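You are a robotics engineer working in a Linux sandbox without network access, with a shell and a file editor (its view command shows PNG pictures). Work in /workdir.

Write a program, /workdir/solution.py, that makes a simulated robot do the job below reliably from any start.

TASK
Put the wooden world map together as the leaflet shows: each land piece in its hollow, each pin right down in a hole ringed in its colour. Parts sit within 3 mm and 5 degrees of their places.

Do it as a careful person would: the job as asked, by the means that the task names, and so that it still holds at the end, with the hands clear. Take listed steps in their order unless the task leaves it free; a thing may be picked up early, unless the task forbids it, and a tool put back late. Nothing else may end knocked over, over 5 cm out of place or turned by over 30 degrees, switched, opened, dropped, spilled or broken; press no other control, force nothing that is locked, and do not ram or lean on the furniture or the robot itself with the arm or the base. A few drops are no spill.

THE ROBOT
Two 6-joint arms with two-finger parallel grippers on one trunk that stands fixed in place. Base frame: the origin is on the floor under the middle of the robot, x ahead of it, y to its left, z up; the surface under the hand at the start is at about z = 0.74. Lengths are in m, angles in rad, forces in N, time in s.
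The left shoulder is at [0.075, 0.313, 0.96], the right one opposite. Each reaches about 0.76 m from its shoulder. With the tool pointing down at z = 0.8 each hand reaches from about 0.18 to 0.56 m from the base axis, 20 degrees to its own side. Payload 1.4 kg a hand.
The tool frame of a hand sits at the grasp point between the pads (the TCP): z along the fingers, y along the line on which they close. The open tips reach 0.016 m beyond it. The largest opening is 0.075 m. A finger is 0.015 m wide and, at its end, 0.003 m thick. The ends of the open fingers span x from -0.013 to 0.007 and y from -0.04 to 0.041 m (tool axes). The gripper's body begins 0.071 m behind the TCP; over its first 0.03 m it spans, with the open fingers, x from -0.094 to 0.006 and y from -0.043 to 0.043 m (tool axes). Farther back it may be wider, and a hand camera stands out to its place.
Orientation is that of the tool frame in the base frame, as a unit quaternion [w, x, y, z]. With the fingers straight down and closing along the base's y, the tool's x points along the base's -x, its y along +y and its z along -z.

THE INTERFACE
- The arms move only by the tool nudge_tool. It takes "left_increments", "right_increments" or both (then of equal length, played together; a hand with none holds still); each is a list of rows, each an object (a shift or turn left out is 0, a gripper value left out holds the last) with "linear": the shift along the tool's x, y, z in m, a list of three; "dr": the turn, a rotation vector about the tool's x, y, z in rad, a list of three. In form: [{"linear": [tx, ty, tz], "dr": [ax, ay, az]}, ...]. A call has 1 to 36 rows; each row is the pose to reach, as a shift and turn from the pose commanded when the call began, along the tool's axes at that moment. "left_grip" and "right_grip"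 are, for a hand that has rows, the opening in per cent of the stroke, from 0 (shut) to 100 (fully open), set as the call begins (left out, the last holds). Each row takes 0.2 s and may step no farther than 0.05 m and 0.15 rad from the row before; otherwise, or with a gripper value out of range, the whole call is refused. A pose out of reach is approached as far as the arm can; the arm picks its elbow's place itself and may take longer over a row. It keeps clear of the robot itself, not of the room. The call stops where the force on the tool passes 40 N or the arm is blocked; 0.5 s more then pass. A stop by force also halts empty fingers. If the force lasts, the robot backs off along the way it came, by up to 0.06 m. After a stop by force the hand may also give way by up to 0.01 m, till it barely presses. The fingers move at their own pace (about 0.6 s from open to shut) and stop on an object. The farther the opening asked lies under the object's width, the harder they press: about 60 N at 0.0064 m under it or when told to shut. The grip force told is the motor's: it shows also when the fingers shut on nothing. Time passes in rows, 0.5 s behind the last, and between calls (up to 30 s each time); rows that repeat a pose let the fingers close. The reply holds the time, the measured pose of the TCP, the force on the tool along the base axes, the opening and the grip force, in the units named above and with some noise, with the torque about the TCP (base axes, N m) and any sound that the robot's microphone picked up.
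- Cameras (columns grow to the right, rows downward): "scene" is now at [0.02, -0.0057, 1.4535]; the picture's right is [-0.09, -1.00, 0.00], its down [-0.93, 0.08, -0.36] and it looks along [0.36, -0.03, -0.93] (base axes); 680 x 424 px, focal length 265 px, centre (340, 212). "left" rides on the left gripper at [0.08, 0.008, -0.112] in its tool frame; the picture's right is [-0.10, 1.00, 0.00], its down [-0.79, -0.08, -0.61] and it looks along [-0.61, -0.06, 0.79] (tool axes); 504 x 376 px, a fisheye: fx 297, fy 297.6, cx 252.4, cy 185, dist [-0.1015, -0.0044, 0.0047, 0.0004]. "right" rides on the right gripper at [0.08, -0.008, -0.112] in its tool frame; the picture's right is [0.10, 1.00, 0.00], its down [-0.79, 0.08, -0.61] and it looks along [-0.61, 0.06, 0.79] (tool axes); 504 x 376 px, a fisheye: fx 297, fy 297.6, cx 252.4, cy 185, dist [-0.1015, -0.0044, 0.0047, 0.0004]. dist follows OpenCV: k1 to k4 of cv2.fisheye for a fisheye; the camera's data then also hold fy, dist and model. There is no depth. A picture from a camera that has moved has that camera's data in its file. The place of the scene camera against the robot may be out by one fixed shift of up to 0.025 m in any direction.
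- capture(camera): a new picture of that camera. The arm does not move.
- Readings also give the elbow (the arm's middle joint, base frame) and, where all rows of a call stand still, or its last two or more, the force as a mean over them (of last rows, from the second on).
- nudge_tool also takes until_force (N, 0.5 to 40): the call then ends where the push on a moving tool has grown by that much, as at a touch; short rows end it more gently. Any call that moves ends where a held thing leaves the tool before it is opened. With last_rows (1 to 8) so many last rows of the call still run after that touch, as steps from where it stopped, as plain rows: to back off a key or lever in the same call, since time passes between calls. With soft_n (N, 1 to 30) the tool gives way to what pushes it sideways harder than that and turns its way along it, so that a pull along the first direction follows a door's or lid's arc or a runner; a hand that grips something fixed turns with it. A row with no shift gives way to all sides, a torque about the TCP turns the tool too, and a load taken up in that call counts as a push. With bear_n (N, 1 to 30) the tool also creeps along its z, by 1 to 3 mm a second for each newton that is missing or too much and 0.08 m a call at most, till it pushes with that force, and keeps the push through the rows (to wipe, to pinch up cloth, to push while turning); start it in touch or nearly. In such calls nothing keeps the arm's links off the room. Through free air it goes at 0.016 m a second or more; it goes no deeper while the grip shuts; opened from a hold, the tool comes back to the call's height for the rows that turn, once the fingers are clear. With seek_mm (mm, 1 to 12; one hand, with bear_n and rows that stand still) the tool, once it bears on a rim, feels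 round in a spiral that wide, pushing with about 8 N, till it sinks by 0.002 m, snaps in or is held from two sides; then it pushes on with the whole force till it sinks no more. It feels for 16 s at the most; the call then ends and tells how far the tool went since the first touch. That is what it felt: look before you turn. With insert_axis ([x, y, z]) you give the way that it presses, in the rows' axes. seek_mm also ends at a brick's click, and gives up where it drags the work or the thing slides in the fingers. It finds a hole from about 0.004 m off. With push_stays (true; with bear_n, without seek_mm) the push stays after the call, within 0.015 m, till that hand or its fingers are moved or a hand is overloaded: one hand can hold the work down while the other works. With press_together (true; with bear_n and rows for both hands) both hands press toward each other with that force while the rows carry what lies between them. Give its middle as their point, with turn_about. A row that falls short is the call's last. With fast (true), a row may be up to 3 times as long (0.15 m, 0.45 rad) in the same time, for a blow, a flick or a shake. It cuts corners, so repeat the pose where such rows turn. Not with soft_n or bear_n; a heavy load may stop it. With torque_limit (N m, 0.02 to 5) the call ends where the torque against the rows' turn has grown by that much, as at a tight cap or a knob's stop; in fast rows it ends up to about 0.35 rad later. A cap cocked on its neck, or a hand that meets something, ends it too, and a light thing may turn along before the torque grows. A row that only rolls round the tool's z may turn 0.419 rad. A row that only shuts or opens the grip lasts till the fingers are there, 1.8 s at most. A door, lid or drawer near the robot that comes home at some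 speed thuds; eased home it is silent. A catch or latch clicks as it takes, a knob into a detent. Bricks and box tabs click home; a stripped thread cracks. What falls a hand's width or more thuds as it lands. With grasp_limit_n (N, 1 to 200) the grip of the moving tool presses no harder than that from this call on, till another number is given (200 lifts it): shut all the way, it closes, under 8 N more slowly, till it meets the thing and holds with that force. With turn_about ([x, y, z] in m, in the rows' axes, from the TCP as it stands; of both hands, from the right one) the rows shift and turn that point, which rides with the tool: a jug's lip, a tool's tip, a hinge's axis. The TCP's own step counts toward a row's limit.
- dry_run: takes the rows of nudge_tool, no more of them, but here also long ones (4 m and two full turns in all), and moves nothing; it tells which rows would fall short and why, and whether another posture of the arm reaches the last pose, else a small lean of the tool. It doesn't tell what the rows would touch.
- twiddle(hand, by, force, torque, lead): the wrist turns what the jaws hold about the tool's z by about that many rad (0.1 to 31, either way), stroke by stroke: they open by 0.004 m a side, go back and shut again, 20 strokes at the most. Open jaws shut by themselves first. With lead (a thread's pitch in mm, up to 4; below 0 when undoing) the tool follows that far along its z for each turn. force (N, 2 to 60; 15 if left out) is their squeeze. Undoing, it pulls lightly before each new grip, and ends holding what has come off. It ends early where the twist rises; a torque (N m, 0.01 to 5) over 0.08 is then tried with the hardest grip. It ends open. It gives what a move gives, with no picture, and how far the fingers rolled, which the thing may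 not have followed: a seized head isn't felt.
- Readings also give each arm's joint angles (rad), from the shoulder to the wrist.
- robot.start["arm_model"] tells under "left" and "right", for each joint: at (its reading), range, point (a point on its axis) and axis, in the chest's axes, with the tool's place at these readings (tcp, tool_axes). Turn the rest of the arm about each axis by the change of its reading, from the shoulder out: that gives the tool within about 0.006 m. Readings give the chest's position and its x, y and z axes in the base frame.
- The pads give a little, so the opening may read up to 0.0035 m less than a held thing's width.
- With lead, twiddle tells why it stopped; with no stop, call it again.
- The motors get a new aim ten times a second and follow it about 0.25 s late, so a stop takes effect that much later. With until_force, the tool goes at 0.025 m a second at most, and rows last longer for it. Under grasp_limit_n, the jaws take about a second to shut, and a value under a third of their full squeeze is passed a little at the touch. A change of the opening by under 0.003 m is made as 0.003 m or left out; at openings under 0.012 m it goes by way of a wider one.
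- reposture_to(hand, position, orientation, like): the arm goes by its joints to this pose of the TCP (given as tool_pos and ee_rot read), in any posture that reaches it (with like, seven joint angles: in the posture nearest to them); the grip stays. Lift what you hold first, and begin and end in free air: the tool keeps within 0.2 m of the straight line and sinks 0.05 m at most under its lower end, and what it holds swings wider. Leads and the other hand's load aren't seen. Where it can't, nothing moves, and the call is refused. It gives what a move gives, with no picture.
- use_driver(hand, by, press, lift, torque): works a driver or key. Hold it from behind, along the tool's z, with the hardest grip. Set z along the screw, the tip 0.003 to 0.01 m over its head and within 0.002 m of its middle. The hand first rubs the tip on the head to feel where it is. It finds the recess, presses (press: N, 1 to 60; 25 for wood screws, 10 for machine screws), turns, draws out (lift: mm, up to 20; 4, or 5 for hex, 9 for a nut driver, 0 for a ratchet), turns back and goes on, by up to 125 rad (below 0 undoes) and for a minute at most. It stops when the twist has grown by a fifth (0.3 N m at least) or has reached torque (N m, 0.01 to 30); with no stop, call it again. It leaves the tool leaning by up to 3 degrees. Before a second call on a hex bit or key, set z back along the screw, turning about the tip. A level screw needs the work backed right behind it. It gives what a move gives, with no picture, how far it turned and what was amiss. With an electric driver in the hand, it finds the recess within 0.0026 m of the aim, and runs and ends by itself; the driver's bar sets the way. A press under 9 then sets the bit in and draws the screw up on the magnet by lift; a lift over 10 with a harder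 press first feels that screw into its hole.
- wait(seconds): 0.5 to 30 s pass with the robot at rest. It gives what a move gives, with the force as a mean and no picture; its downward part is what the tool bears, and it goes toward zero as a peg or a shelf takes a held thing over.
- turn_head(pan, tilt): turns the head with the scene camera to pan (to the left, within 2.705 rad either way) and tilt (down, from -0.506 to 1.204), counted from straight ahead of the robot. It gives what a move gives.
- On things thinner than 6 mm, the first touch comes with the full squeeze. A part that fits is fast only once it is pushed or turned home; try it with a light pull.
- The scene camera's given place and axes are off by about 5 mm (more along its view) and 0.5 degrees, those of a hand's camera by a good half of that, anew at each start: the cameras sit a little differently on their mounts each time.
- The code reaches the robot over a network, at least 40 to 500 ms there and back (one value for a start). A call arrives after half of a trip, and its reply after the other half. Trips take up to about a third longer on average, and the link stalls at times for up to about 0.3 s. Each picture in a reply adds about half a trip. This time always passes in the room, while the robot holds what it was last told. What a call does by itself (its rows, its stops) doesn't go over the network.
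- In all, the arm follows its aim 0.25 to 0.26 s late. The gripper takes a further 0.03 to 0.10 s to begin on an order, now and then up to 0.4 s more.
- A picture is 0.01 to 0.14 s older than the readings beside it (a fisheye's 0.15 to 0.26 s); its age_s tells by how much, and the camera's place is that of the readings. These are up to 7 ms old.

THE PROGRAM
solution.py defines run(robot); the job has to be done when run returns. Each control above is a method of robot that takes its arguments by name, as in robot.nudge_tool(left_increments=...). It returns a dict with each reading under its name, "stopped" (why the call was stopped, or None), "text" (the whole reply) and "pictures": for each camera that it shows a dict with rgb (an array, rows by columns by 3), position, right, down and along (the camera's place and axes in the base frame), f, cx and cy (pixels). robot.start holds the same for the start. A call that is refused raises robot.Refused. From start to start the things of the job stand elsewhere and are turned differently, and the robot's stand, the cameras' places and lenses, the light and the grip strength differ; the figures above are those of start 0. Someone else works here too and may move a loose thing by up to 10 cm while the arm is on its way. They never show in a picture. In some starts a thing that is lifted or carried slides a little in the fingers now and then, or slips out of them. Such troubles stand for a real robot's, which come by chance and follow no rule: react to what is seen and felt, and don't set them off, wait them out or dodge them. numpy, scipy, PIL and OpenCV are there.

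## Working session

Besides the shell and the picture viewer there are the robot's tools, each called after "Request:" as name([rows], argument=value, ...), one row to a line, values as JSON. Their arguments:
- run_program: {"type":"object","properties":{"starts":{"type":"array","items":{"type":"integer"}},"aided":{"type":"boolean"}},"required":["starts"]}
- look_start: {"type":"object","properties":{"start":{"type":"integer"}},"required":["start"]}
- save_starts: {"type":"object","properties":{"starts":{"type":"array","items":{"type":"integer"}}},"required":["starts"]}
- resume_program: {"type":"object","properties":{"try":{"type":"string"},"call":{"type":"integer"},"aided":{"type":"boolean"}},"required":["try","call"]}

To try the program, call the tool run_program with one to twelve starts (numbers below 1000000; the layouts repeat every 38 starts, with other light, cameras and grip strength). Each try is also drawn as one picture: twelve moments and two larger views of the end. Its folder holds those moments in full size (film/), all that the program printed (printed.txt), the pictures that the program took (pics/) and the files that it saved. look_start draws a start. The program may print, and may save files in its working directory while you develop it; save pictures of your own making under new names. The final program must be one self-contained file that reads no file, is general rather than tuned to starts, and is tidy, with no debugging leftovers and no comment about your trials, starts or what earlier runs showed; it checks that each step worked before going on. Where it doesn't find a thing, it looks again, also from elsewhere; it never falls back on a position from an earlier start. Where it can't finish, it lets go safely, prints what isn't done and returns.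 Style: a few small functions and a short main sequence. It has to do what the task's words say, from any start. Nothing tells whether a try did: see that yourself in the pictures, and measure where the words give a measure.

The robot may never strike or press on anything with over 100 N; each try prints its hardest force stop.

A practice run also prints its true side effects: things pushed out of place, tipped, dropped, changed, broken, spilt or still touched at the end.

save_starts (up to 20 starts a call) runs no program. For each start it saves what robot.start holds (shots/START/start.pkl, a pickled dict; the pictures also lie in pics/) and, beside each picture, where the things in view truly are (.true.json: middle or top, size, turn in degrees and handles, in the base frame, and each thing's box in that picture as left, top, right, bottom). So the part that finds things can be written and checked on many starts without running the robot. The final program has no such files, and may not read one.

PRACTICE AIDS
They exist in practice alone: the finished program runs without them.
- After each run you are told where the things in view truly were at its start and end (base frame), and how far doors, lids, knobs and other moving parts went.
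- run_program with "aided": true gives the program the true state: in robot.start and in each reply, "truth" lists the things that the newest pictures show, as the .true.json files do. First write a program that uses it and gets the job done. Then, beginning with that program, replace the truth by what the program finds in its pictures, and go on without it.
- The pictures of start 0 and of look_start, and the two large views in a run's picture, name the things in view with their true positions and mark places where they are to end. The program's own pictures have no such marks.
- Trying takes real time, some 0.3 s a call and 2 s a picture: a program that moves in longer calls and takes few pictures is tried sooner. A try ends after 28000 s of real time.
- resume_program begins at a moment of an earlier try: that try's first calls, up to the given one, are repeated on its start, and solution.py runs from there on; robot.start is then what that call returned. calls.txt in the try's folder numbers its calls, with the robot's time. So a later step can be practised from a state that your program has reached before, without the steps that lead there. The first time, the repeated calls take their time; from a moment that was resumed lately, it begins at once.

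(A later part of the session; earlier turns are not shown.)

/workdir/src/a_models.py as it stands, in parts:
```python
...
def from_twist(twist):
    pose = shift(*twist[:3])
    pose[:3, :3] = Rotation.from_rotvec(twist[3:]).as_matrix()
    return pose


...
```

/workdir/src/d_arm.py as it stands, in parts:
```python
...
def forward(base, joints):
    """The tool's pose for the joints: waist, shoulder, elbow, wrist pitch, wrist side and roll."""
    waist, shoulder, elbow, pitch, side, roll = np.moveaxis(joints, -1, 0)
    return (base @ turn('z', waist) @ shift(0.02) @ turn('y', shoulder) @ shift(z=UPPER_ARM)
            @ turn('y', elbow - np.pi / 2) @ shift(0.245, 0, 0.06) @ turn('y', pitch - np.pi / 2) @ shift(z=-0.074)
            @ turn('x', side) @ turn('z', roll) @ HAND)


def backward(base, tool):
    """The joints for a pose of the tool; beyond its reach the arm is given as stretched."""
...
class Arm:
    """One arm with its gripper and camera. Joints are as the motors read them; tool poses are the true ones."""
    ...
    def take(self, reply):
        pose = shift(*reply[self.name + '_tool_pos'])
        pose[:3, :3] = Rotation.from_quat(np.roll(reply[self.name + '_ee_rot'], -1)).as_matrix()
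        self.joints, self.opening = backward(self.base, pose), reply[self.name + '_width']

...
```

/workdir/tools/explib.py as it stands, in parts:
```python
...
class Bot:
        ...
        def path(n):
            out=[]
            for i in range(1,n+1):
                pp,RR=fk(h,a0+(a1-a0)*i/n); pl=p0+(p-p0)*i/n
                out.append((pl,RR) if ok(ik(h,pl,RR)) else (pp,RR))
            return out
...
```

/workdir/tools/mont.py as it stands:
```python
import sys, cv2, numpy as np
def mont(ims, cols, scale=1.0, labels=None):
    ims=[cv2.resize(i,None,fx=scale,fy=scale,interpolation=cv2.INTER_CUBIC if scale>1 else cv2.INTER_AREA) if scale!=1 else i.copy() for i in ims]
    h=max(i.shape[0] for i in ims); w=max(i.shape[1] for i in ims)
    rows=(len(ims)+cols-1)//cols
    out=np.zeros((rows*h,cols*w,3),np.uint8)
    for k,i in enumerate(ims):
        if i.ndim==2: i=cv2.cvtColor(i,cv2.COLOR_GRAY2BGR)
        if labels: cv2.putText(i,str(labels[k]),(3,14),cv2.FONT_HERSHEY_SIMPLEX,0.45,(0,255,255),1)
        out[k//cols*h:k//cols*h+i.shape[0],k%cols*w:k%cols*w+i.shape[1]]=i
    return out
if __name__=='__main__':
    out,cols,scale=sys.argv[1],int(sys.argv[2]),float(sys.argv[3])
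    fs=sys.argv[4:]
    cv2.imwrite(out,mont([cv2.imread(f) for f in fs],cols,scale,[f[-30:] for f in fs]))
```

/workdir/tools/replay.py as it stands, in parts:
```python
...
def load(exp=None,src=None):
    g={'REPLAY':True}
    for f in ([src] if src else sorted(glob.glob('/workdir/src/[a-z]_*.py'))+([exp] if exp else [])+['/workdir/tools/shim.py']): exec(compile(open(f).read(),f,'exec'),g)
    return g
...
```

```bash
cd /workdir && cat tools/shim.py tools/replay.py tools/lib.py tools/view.py; ls runs; ls runs/013*; cat runs/013*/printed.txt | cut -c1-220 | tail -150
```

```text
# ================================================================ development shim
import pickle as _pickle, traceback as _traceback
np.set_printoptions(precision=2, suppress=True, linewidth=220)
_run = run
class _Recorder:
    def __init__(s, robot):
        s.r = robot; s.start = robot.start; s.Refused = robot.Refused; s.log = []; s.truth = {}; s.last = robot.start; s.npic = 3
    def __getattr__(s, name):
        def call(**k):
            try: out = getattr(s.r, name)(**k)
            except s.Refused as e:
                s.log.append((name, dict(k), str(e))); print('REFUSED', name, e); raise
            rec = dict(out); rec['pictures'] = {c: {a: b for a, b in p.items() if a != 'rgb'} for c, p in out.get('pictures', {}).items()}
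            s.log.append((name, _pickle.loads(_pickle.dumps(k)), rec)); s.npic += len(rec['pictures'])
            if 'left_tool_pos' in out: s.last = out
            if out.get('truth'): s.truth = out['truth']
            if out.get('stopped'): print('   [%d] STOPPED' % len(s.log), out['stopped'])
            return out
        return call
REC = None
def note(*a):
    print('   [%d p%d t%.0f]' % (len(REC.log), REC.npic - 1, REC.last['time_s']), *a)
def run(robot):
    global REC
    REC = _Recorder(robot)
    try: _run(REC)
    except Exception: print(_traceback.format_exc())
    if 'REPLAY' not in globals(): _pickle.dump((robot.start, REC.log), open('log.pkl', 'wb'))
"""replay.py RUN [exp]: runs the current src (+exp) against a recorded try; aims need not match, the calls' kinds must."""
import sys,glob,pickle,cv2,os
class End(BaseException): pass
class Robot:
    class Refused(Exception): pass
    def __init__(s,run):
        s.dir=glob.glob(f'/workdir/runs/{run}*')[0]
        s.start,s.log=pickle.load(open(s.dir+'/log.pkl','rb')); s.i=0
        s.pics=sorted(glob.glob(s.dir+'/pics/*.png'),key=lambda f:int(os.path.basename(f).split('_')[0]))[3:]; s.k=0
    def reply(s):
        name,k,out=s.log[s.i]; s.i+=1
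        if isinstance(out,str): raise s.Refused(out)
        out=dict(out); out['pictures']={c:dict(p) for c,p in out['pictures'].items()}
        for c,p in out['pictures'].items(): p['rgb']=cv2.imread(s.pics[s.k])[...,::-1].copy(); s.k+=1
        return out
    def __getattr__(s,name):
        def call(**k):
            if s.i>=len(s.log): raise End('end of log')
            if s.log[s.i][0]!=name:
                if name=='capture':
                    while s.log[s.i][0]!=name: s.last=s.reply()
                    print('   (skipped to call %d)'%s.i)
                elif name=='nudge_tool': return s.last
                else: raise End('diverged at %d: %s vs %s'%(s.i,name,s.log[s.i][0]))
            out=s.reply()
            if name!='capture': s.last=out
            return out
        return call
def load(exp=None,src=None):
    g={'REPLAY':True}
    for f in ([src] if src else sorted(glob.glob('/workdir/src/[a-z]_*.py'))+([exp] if exp else [])+['/workdir/tools/shim.py']): exec(compile(open(f).read(),f,'exec'),g)
    return g
if __name__=='__main__':
    g=load(sys.argv[2] if len(sys.argv)>2 else None)
    try: g['run'](Robot(sys.argv[1]))
    except End as e: print(e)
import glob,pickle,sys,json
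for _f in sorted(glob.glob('/workdir/src/[a-z]_*.py')): exec(compile(open(_f).read(),_f,'exec'))
np.set_printoptions(precision=2, suppress=True, linewidth=220)
def note(*a): print('   ',*a)
def load_pic(png):
    d=json.load(open(png[:-4]+'.json')); d['rgb']=cv2.imread(png)[...,::-1].copy(); return d
def truth_of(start):
    out={}
    for f in glob.glob(f'/workdir/shots/{start%38}/pics/*.true.json'):
        d=json.load(open(f))
        for t in [v for v in d.values() if isinstance(v,list)][0]: out[(t['name'],tuple(t['centre']))]=t
    return list(out.values())
NAMES={'Greenland':'greenland piece','South America':'south america piece','North America':'north america piece','Australia':'australia piece','Europe':'europe piece','Africa':'africa piece','Asia':'asia piece','board':'map board'}
def tpose(t): return shift(t['centre'][0],t['centre'][1],t['foot_top_z'][0])@turn('z',np.radians(t['yaw']))
def tw(a,b): return to_twist(inv(a)@b)*1000
import sys,cv2,glob
sys.path.insert(0,'/workdir/tools')
from mont import mont
# view.py run cols scale idx...
run=glob.glob(f'/workdir/runs/{sys.argv[1]}*')[0]; cols=int(sys.argv[2]); sc=float(sys.argv[3])
fs=sorted(glob.glob(run+'/pics/*.png'))
sel=[]
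for a in sys.argv[4:]:
    if ':' in a: sel+=fs[slice(*[int(x) if x else None for x in a.split(':')])]
    else: sel.append(fs[int(a)])
ims=[cv2.imread(f) for f in sel]
ims=[i if 'scene' in f else i[::-1,::-1] for i,f in zip(ims,sel)]
ims=[(255*(i/255.)**0.8).astype('uint8') for i in ims]
cv2.imwrite('/workdir/v/m.png',mont(ims,cols,sc,[str(fs.index(f))+' '+f.split('/')[-1] for f in sel]))
print(len(fs))
002_start1
004_start23
005_start17
006_start15
007_start17
008_start37
009_start0
010_start114
010_start115
010_start116
010_start117
010_start118
010_start119
010_start120
010_start121
010_start122
010_start123
010_start124
010_start125
011_start131
011_start132
011_start133
011_start137
011_start138
011_start139
011_start148
011_start149
012_start1
013_start1
calls.txt
film
film.png
log.pkl
pics
printed.txt
solution.py
left_moment: [0.15, -0.33, 0.03]
left_width: 0.0535
left_grasp_force: 58.4
left_joint angles: [0.787, 0.873, 0.0, 1.375, 0.737, 1.501, 0.522]
left_elbow: [0.217, 0.1419, 1.13]
right_tool_pos: [0.0333, -0.51, 0.9928]
right_ee_rot: [0.
   [144 p43 t261]   refresh South America 1.00 [ -0.25   0.28   0.43  -4.46   3.5  -12.16]
   [144 p43 t261]   refresh board 0.98 [-0.8  -0.05 -2.92 -3.94  2.36  2.79]
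   [144 p43 t261] TRIAL South America seek [ 1.7  -1.05] read [ 2.16 -1.5   0.89] seen [ 2.66 -1.98  3.87] zmax 4.2 F [-0.5  0.7 11.1]
   [151 p44 t267]   refresh South America 0.99 [-0.03 -0.03  0.05  0.37  0.38 -0.44]
   [151 p44 t267]   refresh board 0.98 [-0.63 -1.63  1.44 -1.74  0.89 -1.56]
   [151 p44 t267] lined up [ 1.63 -1.07  3.91] 1.995200205511
   [157 p45 t272]   refresh South America 1.00 [-0.02 -0.05  0.08 -0.72  0.48 -0.29]
   [157 p45 t272]   refresh board 0.99 [ 0.57 -0.46 -0.25  0.68  3.44 -3.34]
   [157 p45 t272] lined up [ 0.67 -0.49  4.06] 0.8778082744758432
   [163 p46 t277]   refresh South America 1.00 [-0.02  0.03 -0.03  0.9   0.61  0.2 ]
   [163 p46 t277]   refresh board 0.98 [-0.45  1.49  0.66  2.21 -3.03  3.85]
   [163 p46 t277] lined up [-0.67  0.99  2.61] 1.286024379318218
   [169 p47 t282]   refresh South America 1.00 [ 0.02 -0.    0.01 -0.06 -0.66 -0.05]
   [169 p47 t282]   refresh board 0.99 [ 0.16 -0.62 -0.25 -3.28 -0.8   0.11]
   [169 p47 t282] lined up [-0.71  0.93  2.69] 1.2428692644698318
   [169 p47 t282] lag [ -4.06  -3.55 -14.54   4.94 -14.46  -3.25] F [0.4 0.2 4.1]
   [170 p47 t284] touch [-0.85 -0.16  1.63] F [0.5 0.2 9.4]
   [171 p47 t301] seek [1.46 1.74 2.18] F [-1.5 -2.2  8.4] time_s: 301.1
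left_tool_pos: [0.3527, -0.0391, 0.7793]
left_ee_rot: [-0.011, 0.126, 0.99, -0.061]
left_ft_force: [-1.5, -2.2, 8.4]
left_mean force: [0.86, -1.06, 9.24]
left_moment: [0.21, -0.08, 0.0]
left_width: 0.0535
left_grasp_force: 58.0
left_joint angles: [0.77, 0.962, 0.0, 1.227, 0.897, 1.459, 0.517]
left_elbow: [0.2301, 0.135, 1.1109]
right_tool_pos: [0.0333, -0.51, 0.9928]
right_ee_rot: [0
   [173 p48 t303]   refresh South America 1.00 [-0.02  0.03  0.07 -4.06  1.37 -0.02]
   [173 p48 t303]   refresh board 0.99 [-0.26  1.74 -1.54  6.93  0.62 -1.13]
   [173 p48 t303] TRIAL South America seek [-2.36 -1.86] read [0.81 1.17 0.77] seen [-0.89  1.04  2.67] zmax 3.3 F [ 0.2 -1.9 12.2]
   [180 p49 t309]   refresh South America 1.00 [-0.01 -0.01  0.02 -0.91  0.57 -0.03]
   [180 p49 t309]   refresh board 0.97 [-0.46  0.78  0.92  1.18  1.09  2.64]
   [180 p49 t309] lined up [-0.88  1.04  2.81] 1.4805698203824953
   [186 p50 t314]   refresh South America 1.00 [-0.01 -0.02  0.04 -0.37 -0.68 -0.56]
   [186 p50 t314]   refresh board 0.99 [-0.24 -0.14  0.15 -2.18  1.06 -0.98]
   [186 p50 t314] lined up [-0.72  1.    2.75] 1.2769783048177876
   [192 p51 t320]   refresh South America 1.00 [-0.01 -0.05  0.06 -0.87  0.51 -0.17]
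   [192 p51 t320]   refresh board 0.99 [-0.02 -0.07  0.19  1.72 -0.12 -0.12]
   [192 p51 t320] lined up [-0.75  1.02  2.74] 1.308593467171
   [198 p52 t324]   refresh South America 1.00 [-0.    0.02  0.    0.42 -0.14  0.57]
   [198 p52 t324]   refresh board 0.99 [-0.21  0.   -0.13 -1.65  0.41 -0.35]
   [198 p52 t324] lined up [-0.86  1.08  2.8 ] 1.450444693851182
   [198 p52 t324] lag [ -0.83  -1.35 -11.2    7.26  -6.96 -11.02] F [-0.7 -1.7  4.8]
   [199 p52 t326] touch [-0.94  0.84  1.86] F [-1.7 -1.2  8.4]
   [200 p52 t334] spiral [-0.85  0.6   1.8 ] F [-1.5  0.   9.1]
   [202 p53 t336]   refresh South America 1.00 [ 0.01  0.02 -0.02  0.09 -0.13  0.11]
   [202 p53 t336]   refresh board 0.99 [ 0.24  0.25 -0.93  1.29 -2.78 -0.01]
   [202 p53 t336] TRIAL South America spiral [0 0] read [-0.61  0.9   1.47] seen [-0.79  1.11  2.67] zmax 2.9 F [-0.1 -1.7 12.8]
   [209 p54 t342]   refresh South America 1.00 [ 0.01  0.03 -0.05  0.35 -0.68 -0.29]
   [209 p54 t342]   refresh board 0.98 [-0.34  0.2   0.78 -0.77  1.96  0.9 ]
   [209 p54 t342] lined up [-0.6   1.06  2.78] 1.2543107843003263
   [215 p55 t347]   refresh South America 1.00 [-0.01 -0.    0.01  0.42  0.37  0.15]
   [215 p55 t347]   refresh board 0.99 [ 0.01 -0.32  0.09 -0.03  1.4  -1.56]
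   [215 p55 t347] lined up [-0.61  1.08  2.71] 1.260903073588081
   [221 p56 t352]   refresh South America 1.00 [-0.01 -0.02  0.03 -0.15  0.71  0.21]
   [221 p56 t352]   refresh board 0.99 [ 0.15  0.04 -0.07  1.05 -0.85 -0.47]
   [221 p56 t352] lined up [-0.7   1.19  2.75] 1.4951195502950425
   [227 p57 t358]   refresh South America 1.00 [ 0.01 -0.01  0.01 -0.58 -0.1   0.23]
   [227 p57 t358]   refresh board 0.99 [-0.13  0.07  0.11  0.19  0.4   2.11]
   [227 p57 t358] lined up [-0.74  1.16  2.76] 1.4811345302460914
   [227 p57 t358] lag [ -0.66  -1.29 -10.49   7.42  -4.54  -4.76] F [ 0.2 -2.1  5.9]
   [228 p57 t360] touch [-0.64  1.07  1.85] F [-1.3 -1.2  8.6]
   [229 p57 t367] spiral [-0.83  1.    1.62] F [-3.1  1.3  8.8]
   [231 p58 t369]   refresh South America 1.00 [-0.02  0.04 -0.04  1.43  0.36  0.41]
   [231 p58 t369]   refresh board 0.98 [ 0.23 -0.15 -1.1  -1.82 -1.07 -1.11]
   [231 p58 t369] TRIAL South America spiral [0 0] read [-0.75  1.01  1.46] seen [-0.66  1.17  2.53] zmax 2.8 F [-0.7 -1.9 12.9]
   [238 p59 t375]   refresh South America 1.00 [ 0.01 -0.04  0.04 -1.09 -0.95 -0.79]
   [238 p59 t375]   refresh board 0.99 [ 0.02  0.16  1.22  1.74 -1.38  1.86]
   [238 p59 t375] lined up [-0.66  1.21  2.93] 1.4592289197896051
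   [244 p60 t380]   refresh South America 1.00 [-0.    0.02 -0.02 -0.1   0.32 -0.14]
   [244 p60 t380]   refresh board 0.99 [-0.08  0.02 -0.06 -0.24  1.51 -0.79]
   [244 p60 t380] lined up [-0.61  1.2   2.75] 1.3954867578487626
   [250 p61 t385]   refresh South America 1.00 [-0.01  0.   -0.    0.23  0.22  0.18]
   [250 p61 t385]   refresh board 0.98 [-0.03 -0.2   0.07 -1.15 -0.32 -1.36]
   [250 p61 t385] lined up [-0.58  1.23  2.78] 1.4357431994321588
   [256 p62 t390]   refresh South America 1.00 [ 0.03  0.06 -0.08  0.89 -1.03  0.2 ]
   [256 p62 t390]   refresh board 0.99 [ 0.1  -0.   -0.21  0.67  0.25 -0.02]
   [256 p62 t390] lined up [-0.55  1.21  2.74] 1.4000336302254481
   [256 p62 t390] lag [  0.47  -1.06  -9.55   3.95 -10.41  -5.38] F [-0.1 -1.9  6.2]
   [257 p62 t392] touch [-0.65  1.11  1.94] F [-0.5 -0.4  8.2]
   [258 p62 t400] spiral [-0.92  0.96  1.44] F [-2.8  0.9  9.5]
   [260 p63 t402]   refresh South America 1.00 [ 0.   -0.01  0.03 -0.09  0.34  0.57]
   [260 p63 t402]   refresh board 0.99 [-0.02  0.   -1.22 -1.77 -1.3   0.75]
   [260 p63 t402] TRIAL South America spiral [0 0] read [-0.71  1.13  1.18] seen [-0.68  1.12  2.45] zmax 2.7 F [-1.5 -0.6 11.9]
   [267 p64 t408]   refresh South America 1.00 [-0.02 -0.04  0.06 -0.95  0.41 -0.77]
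   [267 p64 t408]   refresh board 0.99 [0.14 0.4  1.14 1.8  0.71 1.35]
   [267 p64 t408] lined up [-0.59  1.18  2.8 ] 1.4012069388436534
   [273 p65 t413]   refresh South America 1.00 [-0.02 -0.02  0.03 -0.48  0.94 -0.29]
   [273 p65 t413]   refresh board 0.99 [-0.13 -0.28  0.15 -0.54  0.58  0.2 ]
   [273 p65 t413] lined up [-0.58  1.18  2.86] 1.3244101223494784
   [279 p66 t418]   refresh South America 1.00 [-0.02 -0.02  0.05 -0.27  0.22  0.12]
   [279 p66 t418]   refresh board 0.99 [ 0.2   0.01 -0.05  0.06  0.01 -1.79]
   [279 p66 t418] lined up [-0.64  1.21  2.89] 1.38121004766813
   [285 p67 t423]   refresh South America 1.00 [ 0.    0.    0.02 -0.36 -0.34  0.23]
   [285 p67 t423]   refresh board 0.99 [-0.11 -0.14  0.21  0.4  -0.15 -0.42]
   [285 p67 t423] lined up [-0.66  1.24  2.88] 1.4779213417725097
   [285 p67 t423] lag [ -0.87  -2.41 -11.11   8.11 -10.5   -7.43] F [-0.5 -0.6  4.5]
   [286 p67 t425] touch [-0.47  1.04  2.17] F [-0.1 -1.7  9.3]
   [287 p67 t433] spiral [-0.66  0.7   2.1 ] F [-0.5 -1.1  8.7]
   [289 p68 t435]   refresh South America 1.00 [-0.   -0.03  0.04 -0.12 -0.03 -0.38]
   [289 p68 t435]   refresh board 0.99 [-0.06  0.18 -1.42 -0.29  0.9   0.27]
   [289 p68 t435] TRIAL South America spiral [0 0] read [-0.54  1.26  1.52] seen [-0.72  1.25  2.9 ] zmax 3.7 F [-1.  -1.9 12.7]
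   [294 p69 t440]   refresh board 0.88 [-0.18 -0.56  3.17  1.24 -3.4   0.06]
   [294 p69 t440]   refresh South America 1.00 [ 0.32  0.54 -3.12 -7.12  4.24  0.47]
   [294 p69 t440] RESULT [ -0.8   -0.51   0.21 -23.74  13.44  -2.44]
   [296 p70 t444]   candidate North America level 0.740 score 0.60 share 0.97 gap -2.5 [370.52 235.86 737.73]
   [296 p70 t444]   candidate North America level 0.762 score 0.54 share 0.98 gap -2.6 [370.52 235.87 737.73]
   [296 p70 t444] plan North America left to hollow [0.43 0.03] cost 0.25 hold 112 lean 0.01
   [298 p71 t448]   refresh North America 0.91 [-0.26 -0.21 -2.65 -2.77 -0.27  2.11]
   [304 p72 t453]   refresh North America 0.96 [ 2.38  0.35 -0.45  1.18 -0.61 -1.92]
   [309 p72 t458] at [ -6.66   9.23 -12.41 -40.01 -10.69  10.35]
   [310 p72 t460] width 14.0 0.0
   [310 p72 t460] the fingers missed the North America
   [312 p73 t464]   candidate North America level 0.740 score 0.65 share 0.98 gap -2.1 [363.31 241.1  738.29]
   [312 p73 t464]   candidate North America level 0.762 score 0.53 share 0.98 gap -2.1 [363.28 241.13 738.36]
   [312 p73 t464] plan North America left to hollow [0.43 0.03] cost 0.24 hold 112 lean 0.01
   [314 p74 t467]   refresh North America 0.93 [-0.38  0.44 -2.37 -0.16 -2.14  3.25]
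   [320 p75 t473]   refresh North America 0.96 [ 2.26  0.75 -0.8   0.06 -2.74 -4.71]
   [325 p75 t478] at [ -5.63  11.61 -12.75 -50.49  -4.21  10.95]
   [326 p75 t480] width 14.0 0.0
   [326 p75 t480] the fingers missed the North America
   [328 p76 t483]   candidate North America level 0.740 score 0.60 share 0.93 gap -2.2 [363.5  240.65 738.12]
   [328 p76 t483] plan North America left to hollow [0.43 0.03] cost 0.24 hold 112 lean 0.01
   [330 p77 t487]   refresh North America 0.92 [-0.51  0.18 -2.66 -1.91 -2.73  4.68]
   [336 p78 t492]   refresh North America 0.96 [ 1.39  0.89 -0.42  2.57  2.7  -2.3 ]
   [341 p78 t497] at [ -5.08  10.27 -12.49 -38.61  -3.55   8.03]
   [342 p78 t499] width 14.0 0.0
   [342 p78 t499] the fingers missed the North America
Traceback (most recent call last):
  File "solution.py", line 1279, in run
    try: _run(REC)
         ~~~~^^^^^
  File "solution.py", line 1238, in run
    turned=hover(w,arm,part,place)
  File "solution.py", line 1174, in hover
    turned = inv(place.pose) @ pose_for(work, arm, part, place)
                               ~~~~~~~~^^^^^^^^^^^^^^^^^^^^^^^^
  File "solution.py", line 1159, in pose_for
    raise Setback("the %s can't be put into the %s as it is held" % (part.name, place.name))
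<run_path>.Setback: the North America can't be put into the hollow as it is held
```

```bash
cd /workdir && cat > tools/t_seat.py <<'E'
import pickle,sys,glob,numpy as np
np.set_printoptions(precision=4,suppress=True,linewidth=200)
d=glob.glob(f'runs/{sys.argv[1]}*')[0]
start,log=pickle.load(open(d+'/log.pkl','rb'))
shown=False
for i,(n,k,o) in enumerate(log):
    if n=='capture' and o.get('truth'):
        T=o['truth']
        T=T if isinstance(T,list) else [t for v in T.values() for t in v]
        for t in T:
            if sys.argv[2] in t['name']:
                if not shown: print(t); shown=True
                print(i+1,t['name'],t.get('centre'),t.get('foot_top_z'),t.get('yaw'),t.get('tilt'))
E
python tools/t_seat.py 013 "south america" | head -70; grep -n "TRIAL\|lined" runs/013*/printed.txt | cut -c1-170 | head -50
```

```text
{'name': 'south america piece', 'centre': [0.498, 0.358, 0.747], 'size': [0.055, 0.096, 0.014], 'yaw': -55.0, 'tilt': 0, 'foot_top_z': [0.74, 0.754]}
4 south america piece [0.498, 0.358, 0.747] [0.74, 0.754] -55.0 0
7 south america piece [0.498, 0.358, 0.747] [0.74, 0.754] -55.0 0
9 south america piece [0.498, 0.358, 0.747] [0.74, 0.754] -55.0 0
11 south america piece [0.498, 0.358, 0.747] [0.74, 0.754] -55.0 0
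13 south america piece [0.498, 0.358, 0.747] [0.74, 0.754] -55.0 0
15 south america piece [0.498, 0.358, 0.747] [0.74, 0.754] -55.0 0
17 south america piece [0.498, 0.358, 0.747] [0.74, 0.754] -55.0 0
19 south america piece [0.498, 0.358, 0.747] [0.74, 0.754] -55.0 0
21 south america piece [0.498, 0.358, 0.747] [0.74, 0.754] -55.0 0
26 south america piece [0.498, 0.358, 0.747] [0.74, 0.754] -55.0 0
28 south america piece [0.498, 0.358, 0.747] [0.74, 0.754] -55.0 0
30 south america piece [0.498, 0.358, 0.747] [0.74, 0.754] -55.0 0
32 south america piece [0.498, 0.358, 0.747] [0.74, 0.754] -55.0 0
34 south america piece [0.498, 0.358, 0.747] [0.74, 0.754] -55.0 0
36 south america piece [0.498, 0.358, 0.747] [0.74, 0.754] -55.0 0
38 south america piece [0.498, 0.358, 0.747] [0.74, 0.754] -55.0 0
40 south america piece [0.498, 0.358, 0.747] [0.74, 0.754] -55.0 0
44 south america piece [0.498, 0.358, 0.747] [0.74, 0.754] -55.0 0
46 south america piece [0.498, 0.358, 0.747] [0.74, 0.754] -55.0 0
48 south america piece [0.498, 0.358, 0.747] [0.74, 0.754] -55.0 0
50 south america piece [0.498, 0.358, 0.747] [0.74, 0.754] -55.0 0
54 south america piece [0.498, 0.358, 0.747] [0.74, 0.754] -55.0 0
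58 south america piece [0.497, 0.359, 0.748] [0.74, 0.755] -54.0 1
61 south america piece [0.342, -0.034, 0.785] [0.777, 0.792] -96.0 1
66 south america piece [0.34, -0.035, 0.769] [0.761, 0.777] -96.0 1
72 south america piece [0.34, -0.035, 0.768] [0.76, 0.776] -96.0 1
75 south america piece [0.341, -0.035, 0.763] [0.754, 0.771] -96.0 1
82 south america piece [0.341, -0.036, 0.769] [0.761, 0.777] -96.0 1
85 south america piece [0.34, -0.035, 0.763] [0.754, 0.771] -96.0 2
91 south america piece [0.34, -0.036, 0.769] [0.76, 0.777] -96.0 2
95 south america piece [0.34, -0.035, 0.77] [0.761, 0.778] -96.0 1
99 south america piece [0.342, -0.036, 0.765] [0.757, 0.774] -96.0 2
105 south america piece [0.341, -0.035, 0.768] [0.76, 0.776] -96.0 1
111 south america piece [0.341, -0.035, 0.769] [0.761, 0.778] -96.0 2
115 south america piece [0.34, -0.035, 0.763] [0.755, 0.771] -96.0 1
121 south america piece [0.341, -0.035, 0.768] [0.76, 0.776] -96.0 1
125 south america piece [0.341, -0.035, 0.769] [0.761, 0.777] -96.0 1
129 south america piece [0.342, -0.039, 0.766] [0.759, 0.774] -96.0 1
136 south america piece [0.34, -0.034, 0.769] [0.761, 0.777] -96.0 1
140 south america piece [0.34, -0.035, 0.769] [0.761, 0.778] -96.0 1
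144 south america piece [0.343, -0.037, 0.765] [0.757, 0.774] -97.0 2
151 south america piece [0.342, -0.036, 0.765] [0.756, 0.774] -96.0 2
157 south america piece [0.341, -0.036, 0.765] [0.757, 0.774] -96.0 2
163 south america piece [0.34, -0.034, 0.764] [0.756, 0.772] -96.0 1
169 south america piece [0.34, -0.034, 0.764] [0.755, 0.772] -96.0 1
173 south america piece [0.339, -0.034, 0.764] [0.756, 0.771] -96.0 1
180 south america piece [0.339, -0.034, 0.764] [0.756, 0.772] -96.0 1
186 south america piece [0.34, -0.034, 0.764] [0.756, 0.772] -96.0 1
192 south america piece [0.34, -0.034, 0.764] [0.756, 0.772] -96.0 1
198 south america piece [0.34, -0.034, 0.764] [0.756, 0.772] -96.0 1
202 south america piece [0.34, -0.034, 0.764] [0.756, 0.772] -96.0 1
209 south america piece [0.34, -0.034, 0.764] [0.756, 0.772] -96.0 1
215 south america piece [0.34, -0.034, 0.764] [0.756, 0.772] -96.0 1
221 south america piece [0.34, -0.034, 0.764] [0.756, 0.772] -96.0 1
227 south america piece [0.34, -0.034, 0.764] [0.756, 0.772] -96.0 1
231 south america piece [0.34, -0.034, 0.764] [0.756, 0.772] -96.0 1
238 south america piece [0.34, -0.034, 0.764] [0.756, 0.772] -96.0 1
244 south america piece [0.34, -0.034, 0.764] [0.756, 0.772] -96.0 1
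250 south america piece [0.34, -0.034, 0.764] [0.756, 0.772] -96.0 1
256 south america piece [0.34, -0.034, 0.764] [0.756, 0.772] -96.0 1
260 south america piece [0.34, -0.034, 0.764] [0.756, 0.772] -96.0 1
267 south america piece [0.34, -0.034, 0.764] [0.756, 0.772] -96.0 1
273 south america piece [0.34, -0.034, 0.764] [0.756, 0.772] -96.0 1
279 south america piece [0.34, -0.034, 0.764] [0.756, 0.772] -96.0 1
285 south america piece [0.34, -0.034, 0.764] [0.756, 0.772] -96.0 1
289 south america piece [0.34, -0.034, 0.764] [0.756, 0.771] -96.0 1
294 south america piece [0.34, -0.034, 0.761] [0.754, 0.768] -96.0 0
296 south america piece [0.34, -0.034, 0.761] [0.754, 0.768] -96.0 0
298 south america piece [0.34, -0.034, 0.761] [0.754, 0.768] -96.0 0
26:   [66 p27 t150] lined up [0.33 0.62 7.78] 0.8862198203799367
29:   [72 p28 t155] lined up [-0.62  0.32  6.73] 0.700075209227743
34:   [75 p29 t158] TRIAL South America straight [-0. -0.] read [0.46 0.55 0.28] seen [0.27 0.4  1.43] zmax 1.5 F [0.2 0.9 3.7]
37:   [82 p30 t165] lined up [ 0.66 -0.2   7.85] 0.6938025776504886
42:   [85 p31 t168] TRIAL South America straight [-0.  0.] read [0.86 0.23 0.79] seen [ 0.16 -0.11  1.5 ] zmax 1.6 F [0.2 0.1 3.8]
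45:   [91 p32 t174] lined up [ 0.12 -0.83  7.41] 0.8426792461093778
48:   [95 p33 t177] lined up [0.19 0.6  8.24] 0.7796771006741936
54:   [99 p34 t188] TRIAL South America spiral [1.45 0.38] read [ 2.06 -0.09  2.89] seen [ 1.75 -0.38  3.82] zmax 4.0 F [ 1.  -1.3  5.9]
57:   [105 p35 t193] lined up [0.49 0.44 6.55] 0.9503786320364289
60:   [111 p36 t198] lined up [0.67 0.1  8.  ] 0.6881699455133841
66:   [115 p37 t210] TRIAL South America spiral [1.49 0.16] read [0.51 0.63 0.69] seen [-0.49  0.04  1.46] zmax 1.6 F [ 1.1 -1.4  3.3]
69:   [121 p38 t215] lined up [0.67 0.72 6.88] 1.053776795992577
72:   [125 p39 t218] lined up [0.5  0.25 7.62] 0.6482731311258809
78:   [129 p40 t229] TRIAL South America spiral [ 0.96 -2.31] read [ 2.31 -3.34  3.56] seen [ 1.33 -3.35  4.85] zmax 5.9 F [ 0.  -0.8  4.2]
81:   [136 p41 t236] lined up [-0.58  1.33  8.24] 1.5617822585546661
84:   [140 p42 t239] lined up [0.02 0.26 7.99] 0.46795557358881135
101:   [144 p43 t261] TRIAL South America seek [ 1.7  -1.05] read [ 2.16 -1.5   0.89] seen [ 2.66 -1.98  3.87] zmax 4.2 F [-0.5  0.7 11.1]
104:   [151 p44 t267] lined up [ 1.63 -1.07  3.91] 1.995200205511
107:   [157 p45 t272] lined up [ 0.67 -0.49  4.06] 0.8778082744758432
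110:   [163 p46 t277] lined up [-0.67  0.99  2.61] 1.286024379318218
113:   [169 p47 t282] lined up [-0.71  0.93  2.69] 1.2428692644698318
130:   [173 p48 t303] TRIAL South America seek [-2.36 -1.86] read [0.81 1.17 0.77] seen [-0.89  1.04  2.67] zmax 3.3 F [ 0.2 -1.9 12.2]
133:   [180 p49 t309] lined up [-0.88  1.04  2.81] 1.4805698203824953
136:   [186 p50 t314] lined up [-0.72  1.    2.75] 1.2769783048177876
139:   [192 p51 t320] lined up [-0.75  1.02  2.74] 1.308593467171
142:   [198 p52 t324] lined up [-0.86  1.08  2.8 ] 1.450444693851182
148:   [202 p53 t336] TRIAL South America spiral [0 0] read [-0.61  0.9   1.47] seen [-0.79  1.11  2.67] zmax 2.9 F [-0.1 -1.7 12.8]
151:   [209 p54 t342] lined up [-0.6   1.06  2.78] 1.2543107843003263
154:   [215 p55 t347] lined up [-0.61  1.08  2.71] 1.260903073588081
157:   [221 p56 t352] lined up [-0.7   1.19  2.75] 1.4951195502950425
160:   [227 p57 t358] lined up [-0.74  1.16  2.76] 1.4811345302460914
166:   [231 p58 t369] TRIAL South America spiral [0 0] read [-0.75  1.01  1.46] seen [-0.66  1.17  2.53] zmax 2.8 F [-0.7 -1.9 12.9]
169:   [238 p59 t375] lined up [-0.66  1.21  2.93] 1.4592289197896051
172:   [244 p60 t380] lined up [-0.61  1.2   2.75] 1.3954867578487626
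175:   [250 p61 t385] lined up [-0.58  1.23  2.78] 1.4357431994321588
178:   [256 p62 t390] lined up [-0.55  1.21  2.74] 1.4000336302254481
184:   [260 p63 t402] TRIAL South America spiral [0 0] read [-0.71  1.13  1.18] seen [-0.68  1.12  2.45] zmax 2.7 F [-1.5 -0.6 11.9]
187:   [267 p64 t408] lined up [-0.59  1.18  2.8 ] 1.4012069388436534
190:   [273 p65 t413] lined up [-0.58  1.18  2.86] 1.3244101223494784
193:   [279 p66 t418] lined up [-0.64  1.21  2.89] 1.38121004766813
196:   [285 p67 t423] lined up [-0.66  1.24  2.88] 1.4779213417725097
202:   [289 p68 t435] TRIAL South America spiral [0 0] read [-0.54  1.26  1.52] seen [-0.72  1.25  2.9 ] zmax 3.7 F [-1.  -1.9 12.7]
```

```bash
cd /workdir && python tools/t_seat.py 013 "board" | head -3; python tools/t_seat.py 013 "pin" | head -14; python - <<'E'
import pickle,glob,sys
sys.path.insert(0,'tools')
from lib import *
start,log=pickle.load(open(glob.glob('runs/013*')[0]+'/log.pkl','rb'))
class R: pass
r=R(); r.start=start
arms={n:Arm(r,n,s) for n,s in (('left',1),('right',-1))}
cmd={n:forward(a.base,a.joints) for n,a in arms.items()}
for i,(n,k,o) in enumerate(log[:150]):
    if n!='nudge_tool': continue
    for nm,a in arms.items():
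        rows=k.get(nm+'_increments')
        if rows:
            cmd[nm]=cmd[nm]@from_twist(np.array(rows[-1]['linear']+rows[-1]['dr']))
            a.take(o)
            print(i+1,nm,len(rows),(backward(a.base,cmd[nm])-a.joints)*1000,(cmd[nm]-forward(a.base,a.joints))[:3,3]*1000, np.array(o[nm+'_ft_force']))
E
```

```text
{'name': 'map board', 'centre': [0.382, -0.115, 0.749], 'size': [0.45, 0.24, 0.019], 'yaw': -96.0, 'tilt': 0, 'foot_top_z': [0.74, 0.759]}
4 map board [0.382, -0.115, 0.749] [0.74, 0.759] -96.0 0
7 map board [0.382, -0.115, 0.749] [0.74, 0.759] -96.0 0
{'name': 'blue map pin', 'centre': [0.556, 0.234, 0.761], 'size': [0.012, 0.012, 0.03], 'yaw': -62.0, 'tilt': 0, 'foot_top_z': [0.746, 0.776]}
4 blue map pin [0.556, 0.234, 0.761] [0.746, 0.776] -62.0 0
4 green map pin [0.573, 0.202, 0.761] [0.746, 0.776] -62.0 0
4 red map pin [0.59, 0.17, 0.761] [0.746, 0.776] -62.0 0
4 blue map pin [0.587, 0.251, 0.761] [0.746, 0.776] -62.0 0
4 green map pin [0.604, 0.219, 0.761] [0.746, 0.776] -62.0 0
4 red map pin [0.621, 0.187, 0.761] [0.746, 0.776] -62.0 0
7 blue map pin [0.556, 0.234, 0.761] [0.746, 0.776] -62.0 0
7 green map pin [0.573, 0.202, 0.761] [0.746, 0.776] -62.0 0
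7 red map pin [0.59, 0.17, 0.761] [0.746, 0.776] -62.0 0
7 yellow map pin [0.607, 0.139, 0.761] [0.746, 0.776] -62.0 0
7 blue map pin [0.587, 0.251, 0.761] [0.746, 0.776] -62.0 0
7 green map pin [0.604, 0.219, 0.761] [0.746, 0.776] -62.0 0
7 red map pin [0.621, 0.187, 0.761] [0.746, 0.776] -62.0 0
1 left 19 [ 4.2   0.08  1.3   4.87 -1.08 -2.43] [-0.62 -1.57 -0.21] [-0.2 -0.1 -0.3]
2 right 28 [-7.73 -4.41  3.72 -0.05  3.5  11.5 ] [-1.42  1.17 -0.01] [ 0.  -0.2  1.6]
5 left 36 [-2.91  8.19 -5.47  5.49  0.51 -0.83] [-1.23 -0.51 -2.11] [-0.3  0.8 -1.2]
6 left 1 [-2.91  8.19 -5.47  5.49  0.51 -0.83] [-1.23 -0.51 -2.11] [-0.2  0.   0.7]
8 left 17 [  3.92  -1.78  -5.69  10.61  -5.93 -10.64] [0.01 0.78 2.55] [ 0.8 -0.6  0.2]
10 left 11 [ -3.04 -11.18   8.94  -4.26   4.56   0.52] [-1.28  0.11  1.45] [ 0.5  0.4 -0.1]
12 left 14 [-1.46  2.22  0.93  1.59  0.31 -2.14] [-0.97  0.04 -1.58] [ 1.3 -0.5  1. ]
14 left 12 [ -0.13 -10.55   5.33  -6.27   0.17   1.62] [ 0.48 -0.77  3.85] [ 0.3 -0.8 -0.2]
16 left 10 [ 2.28 -8.31  8.94 -7.83 -5.34  3.68] [-0.6   0.21  0.74] [-0.2 -0.9  0. ]
18 left 11 [-1.83  4.26 -5.37  2.33  3.15 -0.69] [ 0.36 -0.8  -0.1 ] [0.2 0.4 0.1]
20 left 11 [ -1.1   12.48 -21.57  14.65   0.77  -1.75] [ 0.15 -0.95 -0.11] [-0.4  0.2 -0.8]
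22 left 36 [ 0.7  -2.77  8.55 -4.11 -3.6  -3.05] [ 0.37 -1.03 -1.5 ] [0.5 1.2 0.5]
23 left 4 [-3.31 -2.56  4.01 -3.63 -0.93  5.07] [ 1.08  0.02 -0.51] [ 0.1  0.1 -0.1]
24 right 36 [ -2.53  11.7  -13.55   6.68  -2.74   1.68] [ 1.8  -0.56 -1.79] [-4.3 -4.1  0. ]
25 right 2 [ -1.06  12.34 -13.1    5.63  -2.8    2.08] [ 1.4  -0.06 -2.19] [-1.7 -1.1  0.1]
27 right 19 [ 1.39 -5.39 -2.75  5.7   0.37 -3.49] [-0.43  0.34  2.64] [0.9 0.7 0.8]
29 right 12 [-1.51  1.42 -4.38  4.27  2.74  4.94] [ 0.1  -0.13  0.84] [ 0.1  0.3 -0.9]
31 right 15 [ 0.76 -4.24  2.22 -3.64 -2.98  4.28] [ 0.52 -0.01  1.02] [ 0.4  0.3 -0.5]
33 right 10 [ 2.77  0.92 -2.57  3.27 -2.79 -0.92] [0.02 0.31 0.26] [0.2 0.6 0. ]
35 right 15 [ 2.2  -2.26  4.69 -1.5   4.78  4.97] [-1.69  0.72 -0.18] [-0.1  0.   0. ]
37 right 16 [-0.29  1.8   1.24  1.54  1.87  2.61] [-0.73  0.37 -0.69] [ 0.7 -0.3  0.4]
39 right 13 [  0.09  12.65 -15.45   9.49   2.65   2.31] [ 1.6   0.69 -0.56] [-0.7 -0.2  0.4]
41 right 22 [ 1.69  2.34  1.51  0.44 -4.25 -9.02] [-0.25  0.63 -0.82] [ 0.  -1.1  1.4]
42 right 12 [-0.55 -7.24  4.77 -0.09 -4.62 -6.61] [-0.42  1.37  0.29] [-0.1 -1.2  0.3]
45 left 33 [-2.15 -2.18  9.57 -4.32 -3.22  0.56] [-1.11 -1.43 -1.32] [1.2 0.6 1.2]
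47 left 11 [ -1.32   4.07 -10.16   2.48  -2.77  -0.57] [ 1.95 -0.76  0.56] [1.2 0.3 0.4]
49 left 8 [  2.03   8.27 -10.99   6.39  -1.77   3.94] [ 0.35  0.55 -0.99] [-1.1 -1.4  0.1]
51 left 4 [-0.51  8.26 -1.44  2.96  2.5   0.65] [-1.73 -0.21 -3.26] [ 0.4 -0.2  0.3]
52 left 2 [ 0.55  0.24  7.   -7.61  4.25  2.53] [-0.48  0.76 -1.91] [-1.4  0.1  0. ]
53 left 2 [ 1.07 -3.87 12.44 -8.71 -0.15  1.35] [-1.05  0.2  -1.19] [ 0.1 -0.2 -0.1]
55 left 3 [-1.5   0.25  0.14  2.54 -0.04  1.58] [-0.55 -0.89 -0.04] [ 4.9  1.9 -1.5]
56 left 2 [-0.07 -0.96 -1.14  2.83 -4.02  0.34] [ 0.02 -0.73  0.84] [ 0.3 -0.1  0.3]
57 left 4 [-0.61  0.6  -2.82  4.97 -2.06  0.81] [-0.28 -0.73  0.54] [-1.5 -0.1 -0.2]
59 left 4 [  0.12 -10.99   1.58  -0.76   0.2   -1.82] [1.41 0.46 4.43] [-1.3  0.5  0.3]
60 left 24 [-1.09 -6.62  2.09 -3.26 -0.04  0.96] [ 0.44 -1.2   2.3 ] [-0.3  0.8 -0.5]
62 left 3 [-1.31 -4.87  0.44 -2.37  1.49 -0.19] [ 0.63 -1.1   1.87] [ 1.2 -0.1 -0.3]
63 left 2 [-1.12 -6.44 -3.26  2.09 -0.06 -1.37] [ 0.81 -1.46  3.49] [-0.5  0.4  0.5]
64 left 2 [-2.79 -9.09 -0.56 -0.14 -0.7  -2.91] [ 0.26 -2.03  4.02] [ 0.  -0.1 -0.8]
65 left 2 [-1.95 -7.36 -2.12  2.98 -0.39  1.9 ] [ 0.13 -1.56  3.7 ] [ 0.2 -0.2 -1. ]
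67 left 2 [-0.62 -6.01 10.17 -6.02 -3.3   4.24] [-1.22 -0.17  0.4 ] [ 3.1 -2.6 -0.7]
68 left 2 [ -0.82 -10.91  10.48  -6.57  -4.61  -1.18] [-0.76 -0.77  2.44] [ 1.3 -1.1 -0.2]
69 left 2 [ -0.94 -14.3    9.43  -6.42  -0.6   -3.64] [ 0.32 -0.86  3.96] [ 0.3 -0.8 -0.1]
70 left 2 [ -1.52 -11.35   3.4    0.06  -1.97  -1.91] [-0.14 -1.18  4.2 ] [-0.9  1.  -0.7]
71 left 2 [ -0.61 -11.33   0.41   3.49  -2.11  -1.17] [ 0.25 -1.06  4.93] [ 0.6 -0.3 -1.4]
73 left 6 [ 0.02  5.09 -4.38  2.02 -1.52 -0.16] [-0.14 -0.19 -1.15] [-0.4  0.9 -0.6]
74 left 7 [ -0.32   9.8    7.89 -18.87  -3.53  -1.59] [-0.42 -0.52 -6.23] [0.2 0.9 3.7]
76 left 2 [-1.86 -9.05 -4.2   7.03  2.11  2.07] [ 0.48 -1.28  4.88] [ 1.5 -1.4 -1.3]
77 left 2 [-0.6  -8.96  0.67  0.16  0.23  3.14] [ 0.71 -1.21  3.7 ] [-0.1 -1.  -0.5]
78 left 2 [-1.29 -5.27 -6.59  6.14 -0.08  3.06] [ 0.63 -1.63  3.83] [ 0.6 -2.  -1.5]
79 left 2 [ -0.66  -5.33 -10.97  10.18  -0.27   2.58] [ 1.15 -1.77  4.9 ] [ 1.1 -1.2 -0.5]
80 left 2 [-0.94 -4.55 -5.44  3.38 -0.41  3.02] [ 0.81 -1.67  3.22] [-0.8  1.2 -0.7]
81 left 2 [-0.46 -2.86 -6.76  5.41 -0.2   2.55] [ 0.76 -1.24  2.82] [ 1.2 -0.6 -0.8]
83 left 6 [-1.79  5.65 -4.03  0.94 -0.05 -0.1 ] [-0.55 -0.59 -1.55] [-0.5 -0.1 -0.1]
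84 left 7 [ -1.79  12.91   4.4  -14.69  -0.05  -0.11] [-0.83 -0.31 -6.83] [0.2 0.1 3.8]
86 left 2 [ 0.01 -9.84 -0.33  0.09  0.06  0.42] [ 1.28 -1.28  4.28] [-0.8  0.2 -0.5]
87 left 2 [ 1.53 -5.88 -2.37  1.79 -2.87 -1.64] [ 1.18 -0.78  3.16] [-0.4  0.6 -0.1]
88 left 2 [ 1.72 -9.43 -0.1   1.95 -4.17 -2.02] [ 0.98 -0.74  4.26] [ 1.2 -0.9  0.8]
89 left 2 [  1.49 -13.68   3.52  -4.12  -4.79  -1.76] [ 1.54 -1.6   5.17] [ 0.5 -0.8 -1. ]
90 left 2 [ 0.87 -6.52 -4.7   4.42 -2.57 -1.8 ] [ 1.14 -1.08  3.99] [ 0.1 -0.9 -0.6]
92 left 2 [  1.52   4.34 -13.2   12.29  -2.63  -1.39] [ 0.64 -0.22  1.34] [ 0.3 -0.4  0.4]
93 left 2 [  4.09   5.35 -10.16  11.56  -2.67  -2.  ] [0.82 1.26 0.25] [ 3.3 -2.5 -0.9]
94 left 2 [  1.77   5.23 -10.95  11.71  -0.69   1.61] [0.38 0.49 0.42] [ 1.2 -0.5  0.9]
96 left 6 [-0.51  0.73  6.61 -5.2   2.04  3.15] [-0.71  0.68 -1.9 ] [-0.8  0.2  0.6]
97 left 34 [ -2.46   4.75   0.03 -11.33  -3.66   5.  ] [-0.02 -2.66 -2.2 ] [-2.4  3.  -0.4]
98 left 7 [  0.16  11.61  15.42 -26.99  -1.27  -1.3 ] [-0.59  0.46 -8.89] [ 1.  -1.3  5.9]
100 left 3 [-0.11 -8.64 -8.44  5.45  1.12 -1.67] [ 2.18 -1.88  5.58] [-0.7  0.5 -0.5]
101 left 2 [ 0.56 -4.35 -0.64  0.86 -2.51 -2.96] [ 0.48 -0.54  2.1 ] [ 1.  -0.9  0.3]
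102 left 2 [ 0.17 -5.47 -3.89  2.75 -4.11 -6.26] [ 0.76 -1.25  3.36] [ 0.9 -0.4 -0.4]
103 left 2 [-0.11 -7.66 -0.25  1.98 -0.61  1.17] [ 0.54 -0.81  3.42] [ 1.5 -1.1 -0.4]
104 left 2 [-1.06 -9.38  2.22  0.56  0.9   5.29] [ 0.22 -0.97  3.56] [ 0.9 -1.7 -0.4]
106 left 2 [-1.47 -4.26 -4.9   4.25  1.85 -0.16] [ 0.65 -1.14  2.9 ] [ 0.6  0.9 -0.2]
107 left 2 [-0.43 -7.78 -0.66 -1.36 -3.08  0.03] [ 0.83 -1.81  3.55] [-1.2  0.9  0.6]
108 left 2 [ -0.71 -12.19   3.05  -3.62  -3.97   0.56] [ 0.69 -2.09  4.63] [ 0.2 -0.5 -0.2]
109 left 2 [  0.37 -14.68   4.75  -4.55  -6.77  -0.28] [ 0.81 -2.12  5.42] [ 0.1  0.9 -0.3]
110 left 2 [ 0.21 -5.2  -9.84  8.94 -4.67 -0.43] [ 0.89 -1.81  4.72] [ 0.4 -1.2 -0.4]
112 left 6 [-0.06  5.09 -4.97  2.13 -2.57  0.72] [-0.18 -0.49 -0.99] [-0.5 -0.4  1.1]
113 left 34 [ -0.39   8.63 -16.62   0.7   -2.64   4.8 ] [ 2.11 -3.24 -0.08] [-2.5  3.   0.1]
114 left 7 [  0.62   9.22   9.37 -23.84   0.62   0.29] [ 0.94 -0.41 -6.57] [ 1.1 -1.4  3.3]
116 left 2 [-0.31 -9.54 -7.44 11.28 -0.76  0.58] [ 0.78 -1.18  5.98] [ 0.9 -1.1 -0.3]
117 left 2 [  0.27 -12.28  10.31  -2.79  -1.94   3.16] [-0.54  0.09  3.1 ] [-0.1  1.  -0.5]
118 left 2 [ -1.8  -11.21   0.56   2.31   2.4    0.97] [ 0.52 -1.15  4.65] [ 0.9 -1.   0.4]
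119 left 2 [ -2.54 -10.59   2.86   1.23  -1.85   1.89] [-0.68 -1.46  4.04] [ 3.8 -3.5 -1.2]
120 left 2 [  0.77 -11.41   4.78  -0.99  -5.22   0.32] [ 0.11 -0.85  4.04] [ 1.4 -1.4 -0.1]
122 left 2 [-1.4  -3.02  2.7  -1.84 -2.01 -0.52] [-0.64 -0.68  0.75] [-0.4  0.8 -1.1]
123 left 2 [-2.25 -4.84  4.31 -2.94 -3.22 -0.83] [-1.03 -1.09  1.19] [ 0.9 -0.5  0.1]
124 left 2 [-1.47 -6.13  5.36 -3.85 -4.5  -2.77] [-0.82 -1.    1.54] [ 0.  -0.9  0.2]
126 left 6 [-2.08  8.96 -2.31 -1.96 -3.56 -0.63] [-1.39 -0.73 -3.3 ] [-0.6  0.4 -0.5]
127 left 34 [ -3.98  13.9  -14.92   1.84  -2.9    0.79] [-0.4  -2.88 -2.69] [-2.8  2.8  1.5]
128 left 7 [ -0.41  16.87   9.22 -19.84  -2.25  -6.64] [-1.27  0.85 -9.68] [ 0.  -0.8  4.2]
130 left 3 [ -1.13  -5.22 -15.87  12.14   1.76   1.47] [ 1.98 -2.38  5.88] [ 0.6 -0.4 -0.8]
131 left 2 [ 0.57 -9.54  4.6  -3.99 -0.45 -2.04] [ 0.95 -0.59  3.02] [ 1.5 -0.9 -0.1]
132 left 2 [  0.01 -10.41   0.74  -0.2   -1.58  -4.49] [ 1.01 -1.13  4.33] [-0.7  0.6 -0.1]
133 left 2 [ -0.18 -10.95  -1.27   3.48  -0.14  -0.47] [ 0.97 -1.1   5.04] [ 1.6 -0.5 -1.2]
134 left 2 [-0.99 -5.99 -5.33  6.52 -0.39  1.64] [ 0.45 -1.26  3.87] [ 0.2 -1.3 -0.5]
135 left 2 [-1.7  -5.98 -5.01  1.18  0.15  3.96] [ 1.08 -2.34  3.68] [ 0.2  0.4 -0.3]
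137 left 2 [-0.73 -2.37 -0.69 -0.74 -0.03  3.16] [ 0.29 -0.93  1.17] [ 0.5 -0.5  0. ]
138 left 2 [-1.16 -3.2  -2.23 -0.65 -0.05  5.05] [ 0.56 -1.58  1.87] [ 0.2  0.6 -1.3]
139 left 2 [-1.39 -1.36 -3.65 -0.34 -0.    0.4 ] [ 0.59 -1.5   1.37] [0.  1.2 0.5]
141 left 6 [-0.33 13.71 -9.02  4.98 -0.6  -4.24] [-0.59  0.46 -3.86] [-0.8  0.6  0.8]
142 left 3 [   0.68   80.33 -147.23  147.54   -6.98   -4.97] [-0.39 -0.54 -0.26] [-1.7 -0.2  9.9]
143 left 7 [   0.87  108.51 -167.8   149.43   -6.88   -2.34] [-1.16  0.24 -7.28] [-0.5  0.7 11.1]
145 left 3 [  -0.92   87.01 -184.72  178.15   -6.38   -1.88] [ 0.   -1.97  6.56] [0.4 0.1 5.1]
146 left 2 [  -0.37   81.17 -157.99  164.24   -5.33   11.88] [-2.69  0.58  3.11] [ 0.3 -0.6  7. ]
147 left 2 [  -1.29   79.8  -162.33  176.84   -4.34   20.47] [-3.87  0.95  5.02] [ 1.1 -1.8  8. ]
148 left 2 [  -1.97   79.15 -167.31  182.29   -4.69   15.04] [-3.75  0.62  6.62] [ 1.9 -1.9  5.2]
149 left 2 [  -2.81   80.27 -173.71  185.7    -4.31   13.04] [-3.25 -0.22  7.52] [ 4.  -3.4  6.6]
150 left 2 [  -1.97   80.75 -180.84  184.91   -4.55   11.54] [-1.32 -1.61  8.78] [0.1 1.  4.1]Traceback (most recent call last):
  File "/workdir/tools/t_seat.py", line 13, in <module>
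    print(i+1,t['name'],t.get('centre'),t.get('foot_top_z'),t.get('yaw'),t.get('tilt'))
    ~~~~~^^^^^^^^^^^^^^^^^^^^^^^^^^^^^^^^^^^^^^^^^^^^^^^^^^^^^^^^^^^^^^^^^^^^^^^^^^^^^^
BrokenPipeError: [Errno 32] Broken pipe
```

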